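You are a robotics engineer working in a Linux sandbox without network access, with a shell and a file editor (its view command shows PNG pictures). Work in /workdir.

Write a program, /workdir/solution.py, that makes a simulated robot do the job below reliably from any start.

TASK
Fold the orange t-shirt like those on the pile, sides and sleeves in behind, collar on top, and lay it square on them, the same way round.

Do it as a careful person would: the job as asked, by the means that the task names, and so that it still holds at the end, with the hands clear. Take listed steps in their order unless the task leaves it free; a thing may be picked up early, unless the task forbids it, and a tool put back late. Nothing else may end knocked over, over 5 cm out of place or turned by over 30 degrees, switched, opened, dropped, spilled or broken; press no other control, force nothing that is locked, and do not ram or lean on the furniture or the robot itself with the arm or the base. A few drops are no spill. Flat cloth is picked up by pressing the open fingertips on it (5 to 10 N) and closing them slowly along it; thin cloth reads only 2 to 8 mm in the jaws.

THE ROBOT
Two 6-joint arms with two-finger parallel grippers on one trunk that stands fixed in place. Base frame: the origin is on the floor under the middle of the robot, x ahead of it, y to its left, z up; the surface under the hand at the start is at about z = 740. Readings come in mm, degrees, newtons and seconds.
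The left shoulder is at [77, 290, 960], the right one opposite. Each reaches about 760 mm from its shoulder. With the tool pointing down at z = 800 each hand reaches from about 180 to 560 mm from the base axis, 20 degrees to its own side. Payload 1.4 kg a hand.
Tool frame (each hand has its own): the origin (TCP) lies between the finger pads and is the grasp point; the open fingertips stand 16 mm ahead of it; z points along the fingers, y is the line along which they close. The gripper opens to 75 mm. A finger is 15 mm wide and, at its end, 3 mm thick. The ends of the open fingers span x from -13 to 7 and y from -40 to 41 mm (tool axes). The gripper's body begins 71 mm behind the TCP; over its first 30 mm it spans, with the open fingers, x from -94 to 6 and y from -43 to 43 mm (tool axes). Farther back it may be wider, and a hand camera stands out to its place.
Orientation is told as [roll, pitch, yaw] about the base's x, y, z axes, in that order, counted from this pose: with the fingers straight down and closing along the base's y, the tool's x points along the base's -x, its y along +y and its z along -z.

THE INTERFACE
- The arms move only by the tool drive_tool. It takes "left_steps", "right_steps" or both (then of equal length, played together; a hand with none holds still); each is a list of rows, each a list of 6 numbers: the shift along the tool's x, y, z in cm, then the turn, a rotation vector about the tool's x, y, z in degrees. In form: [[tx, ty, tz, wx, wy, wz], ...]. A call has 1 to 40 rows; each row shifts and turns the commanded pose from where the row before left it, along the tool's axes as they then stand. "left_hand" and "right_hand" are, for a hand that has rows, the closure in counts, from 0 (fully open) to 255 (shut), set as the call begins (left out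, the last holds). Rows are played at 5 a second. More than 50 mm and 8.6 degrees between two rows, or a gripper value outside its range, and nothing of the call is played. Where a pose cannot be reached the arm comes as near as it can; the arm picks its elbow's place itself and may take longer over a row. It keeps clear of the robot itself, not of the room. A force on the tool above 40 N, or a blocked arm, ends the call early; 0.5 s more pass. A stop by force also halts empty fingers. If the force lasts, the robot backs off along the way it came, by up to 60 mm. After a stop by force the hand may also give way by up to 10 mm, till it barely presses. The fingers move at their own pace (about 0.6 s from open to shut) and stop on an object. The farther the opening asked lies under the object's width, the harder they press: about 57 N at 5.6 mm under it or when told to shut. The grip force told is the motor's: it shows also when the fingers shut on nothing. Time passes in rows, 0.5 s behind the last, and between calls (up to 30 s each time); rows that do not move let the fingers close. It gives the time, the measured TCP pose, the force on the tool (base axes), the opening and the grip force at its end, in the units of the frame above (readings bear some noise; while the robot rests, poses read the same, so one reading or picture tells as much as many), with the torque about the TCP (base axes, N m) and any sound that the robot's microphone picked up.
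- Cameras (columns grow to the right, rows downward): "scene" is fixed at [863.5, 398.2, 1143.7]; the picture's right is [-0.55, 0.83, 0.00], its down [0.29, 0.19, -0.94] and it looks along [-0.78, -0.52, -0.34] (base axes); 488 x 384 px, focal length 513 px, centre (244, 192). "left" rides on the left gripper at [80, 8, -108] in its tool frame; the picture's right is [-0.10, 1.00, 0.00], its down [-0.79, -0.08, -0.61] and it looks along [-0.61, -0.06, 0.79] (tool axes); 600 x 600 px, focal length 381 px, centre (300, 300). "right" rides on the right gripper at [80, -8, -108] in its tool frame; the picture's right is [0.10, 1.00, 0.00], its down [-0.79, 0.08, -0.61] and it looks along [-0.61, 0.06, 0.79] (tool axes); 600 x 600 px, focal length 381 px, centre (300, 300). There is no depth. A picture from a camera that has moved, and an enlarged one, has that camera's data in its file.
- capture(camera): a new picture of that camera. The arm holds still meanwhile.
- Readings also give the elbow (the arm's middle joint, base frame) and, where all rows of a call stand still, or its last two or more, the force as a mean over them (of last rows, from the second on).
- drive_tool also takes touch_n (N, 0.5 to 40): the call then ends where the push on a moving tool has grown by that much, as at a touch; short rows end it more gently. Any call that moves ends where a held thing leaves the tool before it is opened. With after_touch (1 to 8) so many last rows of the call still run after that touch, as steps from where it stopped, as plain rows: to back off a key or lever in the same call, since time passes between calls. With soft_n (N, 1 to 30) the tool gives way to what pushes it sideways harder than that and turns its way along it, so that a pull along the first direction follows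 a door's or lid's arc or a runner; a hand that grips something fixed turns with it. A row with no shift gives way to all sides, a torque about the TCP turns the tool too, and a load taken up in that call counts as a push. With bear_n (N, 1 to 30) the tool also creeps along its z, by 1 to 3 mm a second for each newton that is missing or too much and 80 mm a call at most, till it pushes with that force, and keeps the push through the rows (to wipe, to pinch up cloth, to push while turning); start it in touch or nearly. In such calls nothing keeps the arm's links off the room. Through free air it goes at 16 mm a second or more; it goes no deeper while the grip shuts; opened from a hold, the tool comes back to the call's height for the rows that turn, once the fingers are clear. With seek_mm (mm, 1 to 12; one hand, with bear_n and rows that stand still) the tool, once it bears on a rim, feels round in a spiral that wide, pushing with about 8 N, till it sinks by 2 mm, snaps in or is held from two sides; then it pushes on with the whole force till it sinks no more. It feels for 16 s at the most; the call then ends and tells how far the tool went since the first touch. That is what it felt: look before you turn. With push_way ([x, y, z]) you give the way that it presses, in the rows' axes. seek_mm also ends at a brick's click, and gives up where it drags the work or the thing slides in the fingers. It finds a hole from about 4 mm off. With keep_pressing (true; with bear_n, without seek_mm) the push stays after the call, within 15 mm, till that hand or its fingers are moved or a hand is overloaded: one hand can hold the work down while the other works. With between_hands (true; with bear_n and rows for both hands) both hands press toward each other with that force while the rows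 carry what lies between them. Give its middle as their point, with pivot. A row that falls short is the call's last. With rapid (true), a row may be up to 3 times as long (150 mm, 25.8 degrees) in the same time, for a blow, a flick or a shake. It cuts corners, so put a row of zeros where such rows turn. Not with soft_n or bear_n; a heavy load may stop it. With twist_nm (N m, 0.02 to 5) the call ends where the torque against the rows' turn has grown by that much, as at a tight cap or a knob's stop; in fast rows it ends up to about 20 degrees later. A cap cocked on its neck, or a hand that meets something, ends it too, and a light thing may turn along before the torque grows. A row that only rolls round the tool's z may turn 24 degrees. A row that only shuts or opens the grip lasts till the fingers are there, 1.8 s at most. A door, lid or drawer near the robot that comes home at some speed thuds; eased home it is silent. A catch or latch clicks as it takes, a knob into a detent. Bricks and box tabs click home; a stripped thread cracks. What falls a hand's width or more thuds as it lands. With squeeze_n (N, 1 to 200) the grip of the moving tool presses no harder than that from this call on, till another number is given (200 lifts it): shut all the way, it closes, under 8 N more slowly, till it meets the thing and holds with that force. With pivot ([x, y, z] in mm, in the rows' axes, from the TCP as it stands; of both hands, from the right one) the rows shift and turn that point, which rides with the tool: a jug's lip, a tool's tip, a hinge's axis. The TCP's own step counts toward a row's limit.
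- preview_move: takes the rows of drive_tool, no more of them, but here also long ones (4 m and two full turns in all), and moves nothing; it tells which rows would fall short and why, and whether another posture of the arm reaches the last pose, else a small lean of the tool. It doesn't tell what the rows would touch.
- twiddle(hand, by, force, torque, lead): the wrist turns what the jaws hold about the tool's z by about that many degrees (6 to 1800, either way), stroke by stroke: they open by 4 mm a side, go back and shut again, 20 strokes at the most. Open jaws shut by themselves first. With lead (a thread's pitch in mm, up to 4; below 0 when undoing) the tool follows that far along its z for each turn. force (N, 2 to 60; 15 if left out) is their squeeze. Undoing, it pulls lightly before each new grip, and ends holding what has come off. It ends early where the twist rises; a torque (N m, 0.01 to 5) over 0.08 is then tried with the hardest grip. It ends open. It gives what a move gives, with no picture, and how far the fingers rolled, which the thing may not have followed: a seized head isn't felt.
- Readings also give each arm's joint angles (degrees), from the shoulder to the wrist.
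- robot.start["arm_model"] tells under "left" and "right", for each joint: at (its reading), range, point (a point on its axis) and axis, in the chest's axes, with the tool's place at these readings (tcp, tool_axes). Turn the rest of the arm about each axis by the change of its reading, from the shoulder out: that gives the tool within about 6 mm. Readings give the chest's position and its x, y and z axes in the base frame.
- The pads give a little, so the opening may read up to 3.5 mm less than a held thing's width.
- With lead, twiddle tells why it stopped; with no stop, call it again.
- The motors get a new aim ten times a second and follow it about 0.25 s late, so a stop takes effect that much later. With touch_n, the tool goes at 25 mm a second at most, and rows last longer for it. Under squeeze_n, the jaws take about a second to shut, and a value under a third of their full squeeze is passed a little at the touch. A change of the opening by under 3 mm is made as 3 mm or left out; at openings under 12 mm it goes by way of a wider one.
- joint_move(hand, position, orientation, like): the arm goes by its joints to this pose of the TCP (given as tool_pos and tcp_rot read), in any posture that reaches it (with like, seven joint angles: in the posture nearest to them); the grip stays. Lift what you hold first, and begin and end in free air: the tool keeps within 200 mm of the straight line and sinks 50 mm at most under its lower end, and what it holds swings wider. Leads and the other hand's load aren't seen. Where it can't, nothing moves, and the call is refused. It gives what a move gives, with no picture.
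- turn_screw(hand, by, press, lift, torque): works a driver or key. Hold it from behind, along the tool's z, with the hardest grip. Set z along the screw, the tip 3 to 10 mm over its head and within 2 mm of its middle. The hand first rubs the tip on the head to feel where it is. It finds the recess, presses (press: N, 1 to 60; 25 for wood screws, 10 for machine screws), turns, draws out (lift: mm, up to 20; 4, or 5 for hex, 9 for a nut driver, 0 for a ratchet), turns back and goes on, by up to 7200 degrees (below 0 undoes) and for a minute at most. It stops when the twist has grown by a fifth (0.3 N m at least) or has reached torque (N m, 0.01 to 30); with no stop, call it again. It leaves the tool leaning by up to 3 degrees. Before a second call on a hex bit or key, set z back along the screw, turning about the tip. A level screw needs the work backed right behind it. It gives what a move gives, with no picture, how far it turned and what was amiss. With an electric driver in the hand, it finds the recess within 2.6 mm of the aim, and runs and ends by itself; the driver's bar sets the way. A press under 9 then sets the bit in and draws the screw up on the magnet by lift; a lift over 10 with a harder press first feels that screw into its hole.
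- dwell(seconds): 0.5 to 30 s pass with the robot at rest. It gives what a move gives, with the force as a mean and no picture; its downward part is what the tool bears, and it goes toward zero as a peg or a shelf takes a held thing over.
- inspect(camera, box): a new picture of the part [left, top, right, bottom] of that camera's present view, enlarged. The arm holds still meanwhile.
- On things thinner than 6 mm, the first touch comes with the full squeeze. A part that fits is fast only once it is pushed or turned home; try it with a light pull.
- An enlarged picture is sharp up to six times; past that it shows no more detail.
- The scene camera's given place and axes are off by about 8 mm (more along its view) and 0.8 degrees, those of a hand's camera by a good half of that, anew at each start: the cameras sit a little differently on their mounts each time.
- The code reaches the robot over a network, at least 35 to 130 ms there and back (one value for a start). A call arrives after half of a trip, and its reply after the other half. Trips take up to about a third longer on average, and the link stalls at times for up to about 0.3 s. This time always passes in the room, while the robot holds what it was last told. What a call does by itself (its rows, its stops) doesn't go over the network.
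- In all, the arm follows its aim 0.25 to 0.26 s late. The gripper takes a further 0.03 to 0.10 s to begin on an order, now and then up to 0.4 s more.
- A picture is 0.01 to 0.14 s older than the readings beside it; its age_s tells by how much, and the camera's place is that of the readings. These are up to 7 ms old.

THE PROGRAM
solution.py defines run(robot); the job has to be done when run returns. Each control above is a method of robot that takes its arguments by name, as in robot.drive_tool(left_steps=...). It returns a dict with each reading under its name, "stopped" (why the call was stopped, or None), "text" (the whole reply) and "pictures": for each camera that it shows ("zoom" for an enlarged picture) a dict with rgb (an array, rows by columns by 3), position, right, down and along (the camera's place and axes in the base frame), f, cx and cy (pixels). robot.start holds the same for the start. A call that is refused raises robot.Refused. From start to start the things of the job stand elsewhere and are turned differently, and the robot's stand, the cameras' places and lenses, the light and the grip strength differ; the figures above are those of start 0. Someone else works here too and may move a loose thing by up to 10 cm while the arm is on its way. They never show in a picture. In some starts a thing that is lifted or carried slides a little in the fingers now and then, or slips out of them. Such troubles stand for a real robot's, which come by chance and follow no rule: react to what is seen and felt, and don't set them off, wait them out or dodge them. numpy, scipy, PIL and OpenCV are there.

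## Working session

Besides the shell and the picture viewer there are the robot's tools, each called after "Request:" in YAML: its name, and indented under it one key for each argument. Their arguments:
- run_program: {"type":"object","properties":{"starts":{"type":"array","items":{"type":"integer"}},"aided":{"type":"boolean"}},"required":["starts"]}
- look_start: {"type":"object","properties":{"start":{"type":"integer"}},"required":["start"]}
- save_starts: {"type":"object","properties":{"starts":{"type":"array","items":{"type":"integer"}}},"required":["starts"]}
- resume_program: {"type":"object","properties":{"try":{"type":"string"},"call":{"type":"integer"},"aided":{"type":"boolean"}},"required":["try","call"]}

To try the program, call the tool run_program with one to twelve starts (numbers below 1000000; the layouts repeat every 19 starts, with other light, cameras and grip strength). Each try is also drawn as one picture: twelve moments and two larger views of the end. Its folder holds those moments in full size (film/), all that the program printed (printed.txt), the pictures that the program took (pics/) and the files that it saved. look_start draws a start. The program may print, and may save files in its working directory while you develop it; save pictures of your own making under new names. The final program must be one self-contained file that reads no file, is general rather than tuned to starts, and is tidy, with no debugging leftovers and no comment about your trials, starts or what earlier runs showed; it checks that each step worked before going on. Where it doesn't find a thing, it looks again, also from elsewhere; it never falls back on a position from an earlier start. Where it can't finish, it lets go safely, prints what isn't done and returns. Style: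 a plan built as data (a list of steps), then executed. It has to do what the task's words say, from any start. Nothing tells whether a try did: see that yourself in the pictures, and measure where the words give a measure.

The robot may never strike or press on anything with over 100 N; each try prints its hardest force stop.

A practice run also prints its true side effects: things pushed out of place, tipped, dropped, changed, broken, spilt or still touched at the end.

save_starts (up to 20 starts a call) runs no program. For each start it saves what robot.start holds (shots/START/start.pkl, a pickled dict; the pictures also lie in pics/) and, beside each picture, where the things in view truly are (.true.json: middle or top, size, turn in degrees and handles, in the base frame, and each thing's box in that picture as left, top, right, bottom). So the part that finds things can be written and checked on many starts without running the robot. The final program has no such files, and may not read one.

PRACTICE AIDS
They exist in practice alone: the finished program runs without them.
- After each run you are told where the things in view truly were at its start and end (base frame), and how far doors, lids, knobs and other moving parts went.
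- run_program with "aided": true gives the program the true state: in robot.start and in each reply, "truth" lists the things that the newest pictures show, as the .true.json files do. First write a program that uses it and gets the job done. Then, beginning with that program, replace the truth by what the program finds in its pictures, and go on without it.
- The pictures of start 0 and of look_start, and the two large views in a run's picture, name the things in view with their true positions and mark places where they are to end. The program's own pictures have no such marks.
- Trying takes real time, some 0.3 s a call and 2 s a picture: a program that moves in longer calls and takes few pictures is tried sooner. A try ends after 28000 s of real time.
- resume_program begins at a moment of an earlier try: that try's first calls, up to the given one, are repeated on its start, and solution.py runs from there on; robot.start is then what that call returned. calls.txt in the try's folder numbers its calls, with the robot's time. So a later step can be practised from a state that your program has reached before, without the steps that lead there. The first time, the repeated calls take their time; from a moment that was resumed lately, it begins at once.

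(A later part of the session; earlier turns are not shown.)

View /workdir/pics/a.png

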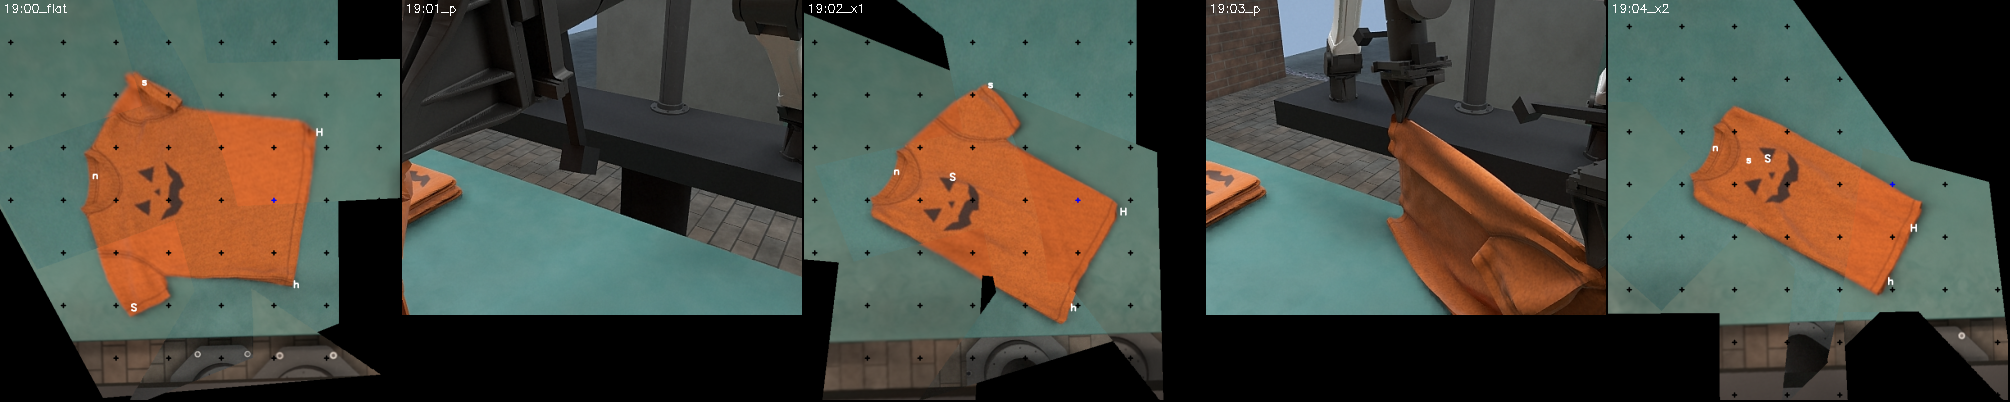

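```bash
cd /workdir; ls . src dev runs; wc -l src/* dev/*.py; cat src/kin.py
```

```text
.:
dev
pics
runs
shots
solution.py
src
start0

dev:
arm0.py
cal1.py
cal2.py
dry.py
e2.py
e3.py
e4.py
e5.py
harness.py
kin_old.py
last.sh
m0.pkl
m1.pkl
m11.pkl
m15.pkl
m17.pkl
m4.pkl
mk.sh
n0.pkl
n1.pkl
n11.pkl
n15.pkl
n17.pkl
n4.pkl
rig_old.py
sheet.py
sk0.py
sk1.py
t1.py
t2.py
t3.py
tips.py
u.py
views.py

runs:
002_start1
003_start0
004_start0
005_start0
005_start1
005_start11
005_start15
005_start17
005_start4
006_start0
006_start14
006_start5
006_start7
006_start8
006_start9
007_start0
007_start114
007_start133
007_start152
007_start171
007_start19
007_start190
007_start209
007_start38
007_start57
007_start76
007_start95
008_start76
009_start19
010_start19
011_start19
012_start19
013_start19
014_start19
015_start19
016_start0
016_start19
016_start38
016_start57
017_start19
018_start19
019_start19

src:
cal.py
kin.py
look.py
rig.py
shirt.py
  268 src/cal.py
  177 src/kin.py
   72 src/look.py
  199 src/rig.py
   85 src/shirt.py
   79 dev/arm0.py
   46 dev/cal1.py
   56 dev/cal2.py
   10 dev/dry.py
   18 dev/e2.py
   19 dev/e3.py
   42 dev/e4.py
   18 dev/e5.py
   43 dev/harness.py
   98 dev/kin_old.py
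  239 dev/rig_old.py
   14 dev/sheet.py
   46 dev/sk0.py
   77 dev/sk1.py
   12 dev/t1.py
   34 dev/t2.py
   17 dev/t3.py
   42 dev/tips.py
   20 dev/u.py
   14 dev/views.py
 1745 total
import math

import cv2
import numpy as np
from scipy import ndimage
from scipy.spatial import cKDTree
from scipy.spatial.distance import cdist
from scipy.spatial.transform import Rotation

# ---------------------------------------------------------------- geometry (mm, degrees)

UP = np.array([0.0, 0.0, 1.0])


def norm(v):
    return np.linalg.norm(v, axis=-1)


def unit(v):
    v = np.asarray(v, float)
    return v / np.maximum(norm(v), 1e-9)[..., None]


def dot(a, b):
    return (a * b).sum(-1)


def wrap(angle, period=360.0):
    return (angle + period / 2) % period - period / 2


def heading(v):
    v = np.asarray(v, float)
    return np.degrees(np.arctan2(v[..., 1], v[..., 0]))


def way(angle):
    return np.stack([np.cos(np.radians(angle)), np.sin(np.radians(angle))], -1)


def across(v):
    return np.stack([-v[..., 1], v[..., 0]], -1)


def at_height(xy, z):
    xy = np.asarray(xy, float)[..., :2]
    return np.concatenate([xy, (np.zeros(xy.shape[:-1]) + z)[..., None]], -1)


def turn(vector):
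    return Rotation.from_rotvec(np.asarray(vector, float), degrees=True).as_matrix()


def turn_of(matrix):
    return Rotation.from_matrix(matrix).as_rotvec(degrees=True)


def grid(*axes):
    return np.stack(np.meshgrid(*axes, indexing="ij"), -1).reshape(-1, len(axes)).astype(float)


def disc(radius):
    size = 2 * int(round(radius)) + 1
    return cv2.getStructuringElement(cv2.MORPH_ELLIPSE, (size, size))


def blur(image, sigma):
    return cv2.GaussianBlur(np.asarray(image, np.float32), (0, 0), sigma)


# ---------------------------------------------------------------- the arms

HANDS = ("left", "right")
SIDE = {"left": 1.0, "right": -1.0}
OTHER = {"left": "right", "right": "left"}
BASE = {hand: np.array([60.0, 300.0 * SIDE[hand], 960.0]) for hand in HANDS}
DOWN = np.diag([-1.0, 1.0, -1.0])
LOW = np.array([-148.0, -60.0, 24.0, -88.0, 12.0, -118.0])
HIGH = np.array([173.0, 118.0, 165.0, 88.0, 168.0, 118.0])
UPPER_ARM, FOREARM, FOREARM_KINK, WRIST = 264.0, 252.2, 13.76, 74.0
TCP = np.array([43.9, 0.0, 166.3])            # from the wrist's centre, in tool axes
TIP = TCP + [3.0, 0.0, 16.0]                  # between the fingertips
LENS = TCP + [80.0, 0.0, -108.0]
FULL_OPENING = 75.0


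def attitude(yaw, lean, roll=0.0):
    """Tool axes: fingers down, rolled about themselves, leaned forward, then turned by yaw."""
    angles = np.stack(np.broadcast_arrays(yaw, -np.asarray(lean, float), roll), -1)
    matrix = Rotation.from_euler("ZYZ", angles.reshape(-1, 3), degrees=True).as_matrix()
    return (matrix @ DOWN).reshape(angles.shape[:-1] + (3, 3))


def links(hand, joints):
    """Shoulder, elbow, wrist joint, wrist centre and tool axes."""
    side = SIDE[hand]
    q = np.moveaxis(np.radians(joints), -1, 0)[..., None]
    out = np.concatenate([np.cos(q[0]), -side * np.sin(q[0]), 0 * q[0]], -1)

    def along(angle):
        return np.sin(angle) * out + np.cos(angle) * UP

    pitch = q[1] + q[2] + q[3]
    shoulder = BASE[hand] + 20.0 * out
    elbow = shoulder + UPPER_ARM * along(q[1])
    wrist = elbow + FOREARM * along(q[1] + q[2] - math.radians(FOREARM_KINK))
    swing = side * (q[4] - math.pi / 2)
    z = np.cos(swing) * along(pitch) + np.sin(swing) * np.cross(UP, out)
    back = -along(pitch - math.pi / 2)
    x = np.cos(q[5]) * back - side * np.sin(q[5]) * np.cross(z, back)
    return shoulder, elbow, wrist, wrist + WRIST * along(pitch), np.stack([x, np.cross(z, x), z], -1)


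def pose_of(hand, joints, point=TIP):
    *_, centre, axes = links(hand, joints)
    return centre + axes @ point, axes


def joints_for(hand, place, axes, point=TIP):
    """Joint angles for a pose; out of reach the elbow comes out beyond its range."""
    side = SIDE[hand]
    w = place - axes @ point - BASE[hand]
    out = unit(w * [1.0, 1.0, 0.0])
    x, z = axes[..., 0], axes[..., 2]
    pitch = np.arctan2(dot(z, out), z[..., 2]) % (2 * math.pi)
    swing = np.arcsin(np.clip(dot(z, np.cross(UP, out)), -1, 1))
    back = np.cos(pitch)[..., None] * out - np.sin(pitch)[..., None] * UP
    roll = np.arctan2(dot(np.cross(back, x), z), dot(back, x))
    u, v = dot(w, out) - 20.0 - WRIST * np.sin(pitch), w[..., 2] - WRIST * np.cos(pitch)
    bend = np.arccos(np.clip((u * u + v * v - UPPER_ARM ** 2 - FOREARM ** 2) / (2 * UPPER_ARM * FOREARM), -1, 1))
    lift = np.arctan2(u, v) - np.arctan2(FOREARM * np.sin(bend), UPPER_ARM + FOREARM * np.cos(bend))
    bend = bend + math.radians(FOREARM_KINK)
    return np.degrees(np.stack([-side * np.arctan2(out[..., 1], out[..., 0]), lift, bend, pitch - lift - bend,
                                math.pi / 2 + side * swing, -side * roll], -1))


def slack(joints):
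    return np.minimum(joints - LOW, HIGH - joints).min(-1)


HAND_BALLS = np.array([[0, 0, 0, 42], [0, 0, 50, 36], [0, 0, 90, 48], [25, 35, 100, 26], [25, -35, 100, 26],
                       [-25, 35, 100, 26], [-25, -35, 100, 26], [35, 15, 135, 24], [35, -15, 135, 24],
                       [44, 0, 165, 20], [75, 0, 50, 14], [130, 0, 50, 24]], float)
BALL_RADII = np.r_[[42.0] * 4, [40.0] * 4, HAND_BALLS[:, 3]]


def balls(hand, joints):
    """Centres of spheres (BALL_RADII) that wrap the arm, the gripper and its camera."""
    shoulder, elbow, wrist, centre, axes = links(hand, joints)
    arm = [a + (b - a) * k for a, b in ((shoulder, elbow), (elbow, wrist)) for k in (0.25, 0.5, 0.75, 1.0)]
    tool = centre[..., None, :] + np.einsum("...ij,kj->...ki", axes, HAND_BALLS[:, :3])
    return np.concatenate([np.stack(arm, -2), tool], -2)


def arms_gap(joints):
    a, b = (balls(hand, joints[hand]) for hand in HANDS)
    return (norm(a[..., :, None, :] - b[..., None, :, :]) - BALL_RADII[:, None] - BALL_RADII).min((-1, -2))


def trunk_distance(points):
    """Distance from the beam that carries the arms and from the post on it."""
    beam = norm(np.maximum(np.abs(points - [10.0, 0.0, 860.0]) - [135.0, 385.0, 35.0], 0))
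    return np.minimum(beam, norm(points[..., :2]) - 45.0)


def trunk_gap(hand, joints):
    return (trunk_distance(balls(hand, joints)) - BALL_RADII)[..., 6:].min(-1)


def outward(hand, place):
    return heading(np.asarray(place)[..., :2] - BASE[hand][:2])


def distance(hand, place):
    return norm(np.asarray(place)[..., :2] - BASE[hand][:2])
```

```bash
cd /workdir; cat src/rig.py
```

```text
# ---------------------------------------------------------------- moving

class Trouble(Exception):
    """A step did not work out; the plan decides how to go on."""


ROW_TIME, ROW_TURN, TRAVEL_SPEED = 0.2, 7.4, 210.0
FRICTION_LAG = np.array([0.17, 0.55, 0.35, 0.25, 0.35, 0.35])
ARMS_GAP, TRUNK_GAP, FLOOR_GAP = 60.0, 42.0, 9.0
TWISTS_AND_LEANS = grid(np.arange(-180, 180, 15), [-30, -15, 0, 8, 16, 24, 31, 38, 44, 55, 67, 80, 95, 110])
BULKY = np.r_[4:15, 18, 19]                   # the balls from the forearm on, without the fingers


def through(points, pieces=12):
    """A finely drawn polyline through the given points."""
    points = np.asarray(points, float)
    ticks = np.linspace(0, len(points) - 1, (len(points) - 1) * pieces + 1)
    return np.column_stack([np.interp(ticks, np.arange(len(points)), column) for column in points.T])


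def rows_of(tracks, speed):
    """Resamples finely drawn joint tracks into rows that all hands play together."""
    span = 0.0
    for hand, track in tracks.items():
        place, axes = pose_of(hand, track, TCP)
        turned = norm(turn_of(axes[:-1].transpose(0, 2, 1) @ axes[1:]))
        span = np.maximum(span, np.maximum(norm(np.diff(place, axis=0)) / (speed * ROW_TIME), turned / ROW_TURN))
    clock = np.r_[0.0, np.cumsum(span + 1e-6)]
    ticks = np.linspace(0, clock[-1], math.ceil(clock[-1]) + 1)[1:]
    return {hand: np.column_stack([np.interp(ticks, clock, q) for q in track.T]) for hand, track in tracks.items()}


class Postures:
    """The ways in which a hand can reach a waypoint: x, y, z, the wanted yaw and how much that matters."""

    def __init__(self, hand, waypoint, floor):
        twist, lean = TWISTS_AND_LEANS.T
        joints = joints_for(hand, waypoint[:3], attitude(waypoint[3] + twist, lean))
        fits = np.flatnonzero(slack(joints) > 4.0)
        spheres = balls(hand, joints[fits])[:, BULKY]
        room = np.minimum((spheres[..., 2] - BALL_RADII[BULKY] - floor(spheres)).min(1) - FLOOR_GAP,
                          trunk_gap(hand, joints[fits]) - TRUNK_GAP)
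        fits = fits[room > 0]
        if not len(fits):
            raise Trouble(f"the {hand} hand cannot reach {np.round(waypoint[:3])}")
        self.joints = joints[fits]
        self.spheres = balls(hand, self.joints)[:, 2:].astype(np.float32)
        strain = 0.1 * (lean[fits] / 45) ** 2 + 0.5 / slack(self.joints)
        self.costs = [strain + waypoint[4] * (wrap(twist[fits] + flip) / 45) ** 2 for flip in (0, 180)]

    def gaps(self, other):
        apart = cdist(self.spheres.reshape(-1, 3), other.spheres.transpose(1, 0, 2).reshape(-1, 3))
        apart = (apart.reshape(self.spheres.shape[:2] + (-1,)) - BALL_RADII[2:, None]).min(1)
        return (apart.reshape(len(apart), -1, len(other.joints)) - BALL_RADII[2:, None]).min(1)

    def steps_from(self, other):
        return (cdist(self.joints, other.joints, "sqeuclidean") / 45 ** 2).astype(np.float32)


def plan_tracks(paths, floor):
    """The cheapest joint tracks along the hands' waypoints that keep the arms apart, and their cost."""
    options = [[Postures(hand, waypoint, floor) for waypoint in path] for hand, path in paths.items()]
    crowding = [np.maximum(0, ARMS_GAP - both[0].gaps(both[1])) ** 2 / 12 if len(both) == 2 else 0.0
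                for both in zip(*options)]
    steps = [[after.steps_from(before) for before, after in zip(line, line[1:])] for line in options]
    best = None
    for flips in np.ndindex((2,) * len(paths)):
        totals = []
        for k, both in enumerate(zip(*options)):
            total = totals[-1] if k else 0.0
            if k and len(both) == 1:
                total = (steps[0][k - 1] + total).min(1)
            elif k:
                rows, columns = (np.argsort(total.min(axis))[:40] for axis in (1, 0))
                total = (steps[0][k - 1][:, rows, None] + total[np.ix_(rows, columns)]).min(1)
                total = (total[:, :, None] + steps[1][k - 1].T[columns]).min(1)
            totals.append(total + crowding[k] + sum(np.ix_(*(one.costs[flip] for one, flip in zip(both, flips)))))
        if best is None or totals[-1].min() < best[-1].min():
            best = totals
    picks = []
    for k in reversed(range(len(best))):
        onward = sum(np.ix_(*(line[k][pick] for line, pick in zip(steps, picks[0])))) if picks else 0.0
        picks.insert(0, np.unravel_index((best[k] + onward).argmin(), best[k].shape))
    tracks = {hand: np.array([one.joints[pick[i]] for one, pick in zip(options[i], picks)]) for i, hand in enumerate(paths)}
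    if len(tracks) == 2 and arms_gap({hand: through(track, 3) for hand, track in tracks.items()}).min() < ARMS_GAP - 12:
        raise Trouble("the arms would be in each other's way")
    return tracks, best[-1].min()


class Rig:
    """The robot, moved in calibrated coordinates."""

    def __init__(self, robot):
        self.robot, self.reply = robot, robot.start
        self.calibration = Calibration()
        self.order, self.aim, self.trend = {}, {}, {}
        self.take_readings_as_orders(HANDS)

    @property
    def table_z(self):
        return self.calibration.table_z

    def read_pose(self, hand):
        axes = Rotation.from_euler("xyz", self.reply[hand + "_tcp_rot"], degrees=True).as_matrix() @ DOWN
        return np.array(self.reply[hand + "_tool_pos"], float), axes

    def read_joints(self, hand):
        return joints_for(hand, *self.read_pose(hand), TCP)

    def corrected(self, hand, joints):
        return joints + self.calibration.joint_error(hand, joints)

    def joints(self, hand):
        """The true joint angles that the hand was last sent to."""
        return self.corrected(hand, self.aim[hand])

    def tip(self, hand):
        return pose_of(hand, self.corrected(hand, self.read_joints(hand)))[0]

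    def width(self, hand):
        return self.reply[hand + "_gripper_width"]

    def force(self, hand):
        return np.array(self.reply.get(hand + "_mean force", self.reply[hand + "_ft_force"]), float)

    def take_readings_as_orders(self, hands):
        for hand in hands:
            self.order[hand], self.aim[hand], self.trend[hand] = self.read_pose(hand), self.read_joints(hand), np.zeros(6)

    def step_to(self, hand, joints):
        """The row that takes the hand's order to true joint angles, ahead of friction."""
        error = self.calibration.joint_error
        aim = joints - error(hand, joints - error(hand, joints))
        self.trend[hand], self.aim[hand] = np.clip(self.trend[hand] + aim - self.aim[hand], -1, 1), aim
        place, axes = self.order[hand]
        goal = pose_of(hand, np.clip(aim + FRICTION_LAG * self.trend[hand], LOW, HIGH), TCP)
        shift, turned = axes.T @ (goal[0] - place), turn_of(axes.T @ goal[1])
        share = 1 / max(1, norm(shift) / 49.8, norm(turned) / 8.55)
        self.order[hand] = place + axes @ shift * share, axes @ turn(turned * share)
        return (np.r_[shift / 10, turned] * share).tolist()

    def drive(self, steps, opening=None, **options):
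        for hand, rows in steps.items():
            options[hand + "_steps"] = rows
            if opening and hand in opening:
                options[hand + "_hand"] = int(round(255 * (1 - opening[hand] / FULL_OPENING)))
        try:
            self.reply = self.robot.drive_tool(**options)
            fault = self.reply["stopped"] or next((key for key in self.reply if "out of reach" in key), None)
        except self.robot.Refused as refusal:
            fault = str(refusal)
        if fault:
            self.take_readings_as_orders(steps)
            raise Trouble(f"a move was cut short: {fault}")

    def play(self, rows, opening=None, **options):
        """Drives the hands through rows of joint angles."""
        for first in range(0, len(next(iter(rows.values()))), 40):
            self.drive({hand: [self.step_to(hand, q) for q in joints[first:first + 40]] for hand, joints in rows.items()},
                       opening, **options)

    def follow(self, tracks, speed=TRAVEL_SPEED, opening=None, **options):
        """Drives the hands from where they are along tracks of joint angles."""
        tracks = {hand: through(np.vstack([self.joints(hand), track]), 6) for hand, track in tracks.items()}
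        self.play(rows_of(tracks, np.repeat(speed, 6) if np.ndim(speed) else speed), opening, **options)

    def travel(self, goals, opening=None):
        """Takes empty hands to joint angles, keeping clear of each other, the trunk and the cloth."""
        now = {hand: self.joints(hand) for hand in HANDS}
        end = {hand: goals.get(hand, now[hand]) for hand in HANDS}
        best = None
        for detours in grid(range(4), range(4)).astype(int):
            tracks, gaps = {}, []
            for hand, detour in zip(HANDS, detours):
                middle = (now[hand] + end[hand]) / 2
                middle += ([0] * 6, [0, -12, -5, 0, 0, 0], [-18, -14, 0, 0, 0, 0], [-40, -25, 5, 0, 0, 0])[detour]
                tracks[hand] = through([now[hand], middle, end[hand]])
                low = (balls(hand, tracks[hand])[..., 2] - BALL_RADII).min(1)
                gaps += [trunk_gap(hand, tracks[hand]), 35.0 + low - min(low[0], low[-1], self.table_z + 110)]
            gaps.append(arms_gap(tracks) - 30.0)
            fault = sum(max(0.0, min(30.0, gap[0], gap[-1]) - gap.min()) for gap in gaps)
            if best is None or fault + detours.sum() < best[0]:
                best = fault + detours.sum(), tracks
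            if best[0] < 1:
                break
        self.play(rows_of(best[1], TRAVEL_SPEED), opening)

    def set_fingers(self, opening, rows=1, **options):
        self.drive({hand: [[0.0] * 6] * rows for hand in opening}, opening, **options)

    def shoot(self, hand):
        return Shot(hand, self.robot.capture(camera=hand)["pictures"][hand], self.read_joints(hand))

    def survey_shot(self, hand):
        shot = self.shoot(hand)
        self.calibration.add(shot, self.width(hand) > FULL_OPENING - 1)
        return shot
```

```bash
cd /workdir; cat dev/sk1.py dev/harness.py dev/mk.sh dev/last.sh; tail -60 solution.py
```

```text
def top(rig,c,name,r=330,R=380,z=5):
    tag(name);sh=look_at(rig,around(c,r));c=np.asarray(c[:2],float)
    v=TopView(sh,Chart(c-R,c+R,1.),rig.table_z+z);im=v.rgb.copy();t=rig.robot.tr
    for p in grid(range(0,1000,100),range(-800,800,100)): cv2.drawMarker(im,tuple(v.chart.pixel(p).astype(int).tolist()),(0,0,255) if p[0]==500 and p[1]==0 else (0,0,0),0,8,2)
    for i,p in enumerate(t['own_corners']+[t['neck']]): cv2.putText(im,'hHsSn'[i],tuple((v.chart.pixel(p)+[-5,5]).astype(int).tolist()),0,.6,(255,255,255),2)
    show(im,name);log(name,t);save(rig,name);return v
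def save(rig,name):
    c=rig.calibration
    pickle.dump(dict(order=rig.order,aim=rig.aim,trend=rig.trend,ties=c.ties,tips=c.fingertips,values=c.values,shots=[{**s.__dict__,'clear':None,'rgb':cv2.imencode('.png',s.rgb)[1]} for s in c.shots],calls=rig.robot.calls,tr=rig.robot.tr),open(f'state_{name}.pkl','wb'));log('SAVED',name,'call',rig.robot.calls)
def resume(robot,run,name):
    robot=Spy(robot);rig=_RIG[0]=Rig.__new__(Rig);rig.robot=robot;rig.calibration=c=Calibration();rig.order,rig.aim,rig.trend={},{},{}
    rig.reply=robot.dwell(seconds=.5);rig.take_readings_as_orders(HANDS)
    if isinstance(name,int):
        import glob
        for f in sorted(glob.glob(f'/workdir/runs/{run}/snap_*.pkl')):
            d=pickle.load(open(f,'rb'));d['rgb']=cv2.imdecode(d['rgb'],1);rig.reply=d['read']
            if d['call']<=name: c.add(Shot(d['cam'],d,rig.read_joints(d['cam'])),rig.width(d['cam'])>74)
        c.refine();rig.reply=robot.last;robot.calls+=name
    else:
        d=pickle.load(open(f'/workdir/runs/{run}/state_{name}.pkl','rb'));rig.order,rig.aim,rig.trend=d['order'],d['aim'],d['trend'];c.ties,c.fingertips,c.values=d['ties'],d['tips'],d['values'];robot.calls+=d['calls'];robot.tr=d['tr']
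        for x in d['shots']:
            s=Shot.__new__(Shot);s.__dict__=x;s.rgb=cv2.imdecode(s.rgb,1);s.clear=cv2.fillPoly(np.ones(s.rgb.shape[:2],np.uint8),[GRIPPER_IN_VIEW],0);c.shots.append(s);c.grains.append(Grain(s,c.table_z))
    return robot,rig
STIFF=np.array([100,100,135,50,35,35.])
def pressed(h,q,F):
    J=(pose_of(h,q+np.eye(6)*.1)[0]-pose_of(h,q)[0])/math.radians(.1)/1000
    return q+np.degrees(J@F/STIFF)
def shifted(h,q,d):
    p,a=pose_of(h,q);return joints_for(h,p+d,a)
def pinch(rig,G,Q,opening=30,force=7):
    if len(G)==1:
        o=OTHER[list(G)[0]];G[o]=ASIDE+[-35,0,0,0,0,0];G[o][4:]=rig.joints(o)[4:]
    rig.travel(G,{h:opening for h in Q})
    rig.follow({h:shifted(h,q,UP*25)[None] for h,q in Q.items()})
    rig.play({h:np.array([shifted(h,q,UP*8),pressed(h,q,-UP*force/2),pressed(h,q,-UP*force)]) for h,q in Q.items()})
    rig.set_fingers({h:0 for h in Q},4)
    rig.play({h:np.array([q,shifted(h,q,UP*15)]) for h,q in Q.items()})
def dense(P,step=70):
    P={h:np.array(p,float) for h,p in P.items()}
    n=np.ceil(np.max([np.maximum(norm(np.diff(p[:,:3],axis=0))/step,np.abs(np.diff(p[:,3]))/30) for p in P.values()],0)+1e-6).astype(int)
    t=np.concatenate([[0]]+[i+np.arange(1,k+1)/k for i,k in enumerate(n)])
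    return {h:np.column_stack([np.interp(t,np.arange(len(p)),c) for c in p.T]) for h,p in P.items()},np.r_[0,np.cumsum(n)]
def carry(rig,P,opening=30,force=7,stops=(),release=30,speed=TRAVEL_SPEED,away=(0,0,70)):
    D,idx=dense(P);T,cost=plan_tracks(hov(D),lambda p:rig.table_z);G,E=({h:t[k] for h,t in T.items()} for k in(0,-1));T={h:t[1:-1] for h,t in T.items()};log('cost',cost,{h:[np.round(stance_of(h,t[i])).astype(int).tolist() for i in idx] for h,t in T.items()})
    pinch(rig,G,{h:t[0] for h,t in T.items()},opening,force);a=0
    for s in sorted(set(list(stops)+[len(idx)-1])):
        if idx[s]>a: rig.follow({h:t[a+1:idx[s]+1] for h,t in T.items()},speed);a=idx[s]
        if s in stops: peek(rig,list(T))
    rig.set_fingers({h:release for h in T},2);rig.follow({h:q[None] for h,q in E.items()})
def peek(rig,hands):
    for c in ['scene']+list(HANDS): show(rig.robot.capture(camera=c)['pictures'][c]['rgb'],'p'+c[0])
VAR=int(os.getcwd().split('start')[-1].split('_')[0])//19 if 'start' in os.getcwd() else 0
def arc(a,b,yaw,w,yaw2=None,hk=.8,z0=740,z1=752,n=6):
    a,b=np.array(a,float),np.array(b,float);t=np.linspace(0,1,n+1);k=(1-np.cos(t*np.pi))/2;yaw2=yaw if yaw2 is None else yaw2
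    return np.c_[a+(b-a)*k[:,None],z0+(z1-z0)*k+np.sin(t*np.pi)*norm(b-a)/2*hk,yaw+(yaw2-yaw)*t,w*np.abs(2*t-1)**3]
def pair(rows):
    "rows: x,y,z,heading of right->left line,separation,yaw,weight"
    r=np.array(rows,float)
    return {h:np.c_[r[:,:2]+SIDE[h]*way(r[:,3])*r[:,4:5]/2,r[:,2],r[:,5:7]] for h in HANDS}
def hov(D): return {h:np.vstack([d[0]+[0,0,60,0,-.8*d[0,4]],d,d[-1]+[0,0,60,0,-.5*d[-1,4]]]) for h,d in D.items()}
def see(rig,c,name,r=280,R=380,z=6):
    c=patches_of(top(rig,c,name,r,R,z))[0];f=c.frame
    log('cloth',c.area,f.origin,f.angle,round(c.print_score,2),'len',*[c.span(f,0,b) for b in(-55,0,55)],'wid',*[c.span(f,1,a) for a in range(50,int(c.span(f,0,0)[1])-15,70)]);return c
def flow(A,B,rows):
    "A,B: hand->(x,y) at pick and at release; rows: (share, offset xy, height, stretch, yaw, weight)"
    P={}
    for h in HANDS:
        P[h]=[]
        for k,off,z,s,yaw,w in rows:
            a,b=(A[g]+(B[g]-A[g])*k for g in(h,OTHER[h]))
            P[h].append([*((a+b)/2+off+unit(a-b)*(norm(A['left']-A['right'])+s)/2),740+z,yaw,w])
    return P
def tuck_points(c,side,lat=90):
    f=c.frame;end=c.span(f,0,0)[1];e=c.span(f,1,end-35)
    b=e[int(side>0)]-side*(157-lat)
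    return {'left':f.place([c.span(f,0,side*lat)[0]+22,side*lat]),'right':f.place([c.span(f,0,b)[1]-24,b])}
def scene(rig,h): show(rig.robot.capture(camera='scene')['pictures']['scene']['rgb'],'p')

# ---- dev harness
import pickle,time,os,traceback,builtins
np.set_printoptions(suppress=True,linewidth=200,precision=1)
_T0=time.time(); _N=[0]; _TAG=['']; _RIG=[None]
def log(*a):
    with open('log.txt','a') as f: builtins.print(*a,file=f)
def tag(t): _TAG[0]=t; log('##',t)
def stance_of(hand, joints):
    place, axes = pose_of(hand, joints)
    yaw = heading(axes[:, 1]) - 90.0
    yaw = outward(hand, place) + wrap(yaw - outward(hand, place))
    return np.r_[place, yaw, math.degrees(math.atan2(axes[:2, 2] @ way(yaw), -axes[2, 2]))]
class Spy:
    def __init__(s,robot):
        s.r=robot;s.Refused=robot.Refused;s.start=robot.start;s.last=robot.start;s.calls=0;s.tr=None;s.note(s.start)
    def note(s,r):
        for t in r.get('truth') or []:
            if t['name'].startswith('orange'): s.tr=t
    def drive_tool(s,**k):
        r=s.r.drive_tool(**k);s.last=r;s.calls+=1;s.note(r)
        o=f"{s.calls} real {time.time()-_T0:.0f} sim {r['time_s']} {(r['stopped'] or '')[:90]}"
        for h in HANDS:
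            if h+'_steps' in k:
                g=_RIG[0];g.reply=r
                with open('dyn.txt','a') as f: builtins.print(s.calls,HANDS.index(h),*joints_for(h,*g.order[h],TCP),*g.read_joints(h),*g.force(h),*r[h+'_torque'],*g.trend[h],g.width(h),file=f)
                o+=f" | {h[0]}{len(k[h+'_steps'])} {np.round(stance_of(h,g.corrected(h,g.read_joints(h)))).astype(int)} off {np.round(g.read_pose(h)[0]-g.order[h][0]).astype(int)} F {g.force(h)} w {g.width(h)}"
        log(o,*[f'{a}={b}' for a,b in k.items() if a[:4] not in('left','righ')],*[f'{a}: {b}' for a,b in r.items() if not a.startswith(('left_','right_','chest')) and 'joints allow' not in a and a not in('stopped','text','time_s','truth','pictures')])
        return r
    def keep(s,r,cam,key):
        s.calls+=1;s.note(r);d=dict(r['pictures'][key]);d['cam']=cam;d['read']={k:v for k,v in s.last.items() if k not in('pictures','text')};d['truth']=r.get('truth');d['tag']=_TAG[0];d['call']=s.calls
        d['rgb']=cv2.imencode('.png',d['rgb'])[1]
        pickle.dump(d,open(f'snap_{_N[0]:03d}.pkl','wb'));_N[0]+=1
        return r
    def capture(s,camera): return s.keep(s.r.capture(camera=camera),camera,camera)
    def inspect(s,camera,box): return s.keep(s.r.inspect(camera=camera,box=box),camera,'zoom')
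    def joint_move(s,**k):
        r=s.r.joint_move(**k);s.last=r;s.calls+=1;s.note(r);log(s.calls,'joint_move',r['time_s'],r[k['hand']+'_tool_pos'],k);return r
    def dwell(s,**k):
        r=s.r.dwell(**k);s.last=r;s.calls+=1;s.note(r);return r
_V=[0]
def show(im,name=''):
    cv2.imwrite(f'view_{_V[0]:02d}_{name}.png',im[:,:,::-1]);_V[0]+=1
cd /workdir; cat src/kin.py src/cal.py src/rig.py src/look.py src/shirt.py dev/harness.py dev/sk1.py - > solution.py
# usage: last.sh size cols
cd /workdir/dev; d=$(ls -d ../runs/* | tail -1); cut -c1-${W:-230} $d/log.txt; python3 views.py $(basename $d) ${1:-400} ${2:-4} "${3:-view_*}"
def shifted(h,q,d):
    p,a=pose_of(h,q);return joints_for(h,p+d,a)
def pinch(rig,G,Q,opening=30,force=7):
    if len(G)==1:
        o=OTHER[list(G)[0]];G[o]=ASIDE+[-35,0,0,0,0,0];G[o][4:]=rig.joints(o)[4:]
    rig.travel(G,{h:opening for h in Q})
    rig.follow({h:shifted(h,q,UP*25)[None] for h,q in Q.items()})
    rig.play({h:np.array([shifted(h,q,UP*8),pressed(h,q,-UP*force/2),pressed(h,q,-UP*force)]) for h,q in Q.items()})
    rig.set_fingers({h:0 for h in Q},4)
    rig.play({h:np.array([q,shifted(h,q,UP*15)]) for h,q in Q.items()})
def dense(P,step=70):
    P={h:np.array(p,float) for h,p in P.items()}
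    n=np.ceil(np.max([np.maximum(norm(np.diff(p[:,:3],axis=0))/step,np.abs(np.diff(p[:,3]))/30) for p in P.values()],0)+1e-6).astype(int)
    t=np.concatenate([[0]]+[i+np.arange(1,k+1)/k for i,k in enumerate(n)])
    return {h:np.column_stack([np.interp(t,np.arange(len(p)),c) for c in p.T]) for h,p in P.items()},np.r_[0,np.cumsum(n)]
def carry(rig,P,opening=30,force=7,stops=(),release=30,speed=TRAVEL_SPEED,away=(0,0,70)):
    D,idx=dense(P);T,cost=plan_tracks(hov(D),lambda p:rig.table_z);G,E=({h:t[k] for h,t in T.items()} for k in(0,-1));T={h:t[1:-1] for h,t in T.items()};log('cost',cost,{h:[np.round(stance_of(h,t[i])).astype(int).tolist() for i in idx] for h,t in T.items()})
    pinch(rig,G,{h:t[0] for h,t in T.items()},opening,force);a=0
    for s in sorted(set(list(stops)+[len(idx)-1])):
        if idx[s]>a: rig.follow({h:t[a+1:idx[s]+1] for h,t in T.items()},speed);a=idx[s]
        if s in stops: peek(rig,list(T))
    rig.set_fingers({h:release for h in T},2);rig.follow({h:q[None] for h,q in E.items()})
def peek(rig,hands):
    for c in ['scene']+list(HANDS): show(rig.robot.capture(camera=c)['pictures'][c]['rgb'],'p'+c[0])
VAR=int(os.getcwd().split('start')[-1].split('_')[0])//19 if 'start' in os.getcwd() else 0
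def arc(a,b,yaw,w,yaw2=None,hk=.8,z0=740,z1=752,n=6):
    a,b=np.array(a,float),np.array(b,float);t=np.linspace(0,1,n+1);k=(1-np.cos(t*np.pi))/2;yaw2=yaw if yaw2 is None else yaw2
    return np.c_[a+(b-a)*k[:,None],z0+(z1-z0)*k+np.sin(t*np.pi)*norm(b-a)/2*hk,yaw+(yaw2-yaw)*t,w*np.abs(2*t-1)**3]
def pair(rows):
    "rows: x,y,z,heading of right->left line,separation,yaw,weight"
    r=np.array(rows,float)
    return {h:np.c_[r[:,:2]+SIDE[h]*way(r[:,3])*r[:,4:5]/2,r[:,2],r[:,5:7]] for h in HANDS}
def hov(D): return {h:np.vstack([d[0]+[0,0,60,0,-.8*d[0,4]],d,d[-1]+[0,0,60,0,-.5*d[-1,4]]]) for h,d in D.items()}
def see(rig,c,name,r=280,R=380,z=6):
    c=patches_of(top(rig,c,name,r,R,z))[0];f=c.frame
    log('cloth',c.area,f.origin,f.angle,round(c.print_score,2),'len',*[c.span(f,0,b) for b in(-55,0,55)],'wid',*[c.span(f,1,a) for a in range(50,int(c.span(f,0,0)[1])-15,70)]);return c
def flow(A,B,rows):
    "A,B: hand->(x,y) at pick and at release; rows: (share, offset xy, height, stretch, yaw, weight)"
    P={}
    for h in HANDS:
        P[h]=[]
        for k,off,z,s,yaw,w in rows:
            a,b=(A[g]+(B[g]-A[g])*k for g in(h,OTHER[h]))
            P[h].append([*((a+b)/2+off+unit(a-b)*(norm(A['left']-A['right'])+s)/2),740+z,yaw,w])
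    return P
def tuck_points(c,side,lat=90):
    f=c.frame;end=c.span(f,0,0)[1];e=c.span(f,1,end-35)
    b=e[int(side>0)]-side*(157-lat)
    return {'left':f.place([c.span(f,0,side*lat)[0]+22,side*lat]),'right':f.place([c.span(f,0,b)[1]-24,b])}
def scene(rig,h): show(rig.robot.capture(camera='scene')['pictures']['scene']['rgb'],'p')
peek=scene
def run(robot):
    robot,rig=resume(robot,'011_start19','flat')
    c=see(rig,[500,140],'flat',300)
    A=tuck_points(c,1);g=Frame((465,165),62,(212,0));B={'left':g.place([48,90]),'right':g.place([400,90])};v=-g.left;y0=c.frame.angle
    carry(rig,flow(A,B,[(0,0*v,0,0,y0,3),(0,30*v,100,35,y0,.3),(.5,150*v,330,50,70,0),(1,320*v,355,50,62,0),(1,320*v,320,50,62,0),(1,170*v,165,50,62,0),(1,85*v,85,50,62,.1),(1,0*v,12,50,62,2)]),opening=44,release=20,stops=[3])
    c=see(rig,[500,140],'x1')
    A=tuck_points(c,-1);v=c.frame.left;y0=c.frame.angle
    carry(rig,flow(A,A,[(0,0*v,0,0,y0,3),(0,40*v,100,30,y0,.3),(0,150*v,195,50,y0,.1),(0,145*v,175,50,y0,.1),(0,70*v,95,50,y0,.3),(0,-6*v,14,50,y0,2)]),opening=44,release=20,stops=[2])
    c=see(rig,[470,160],'x2',240)
```

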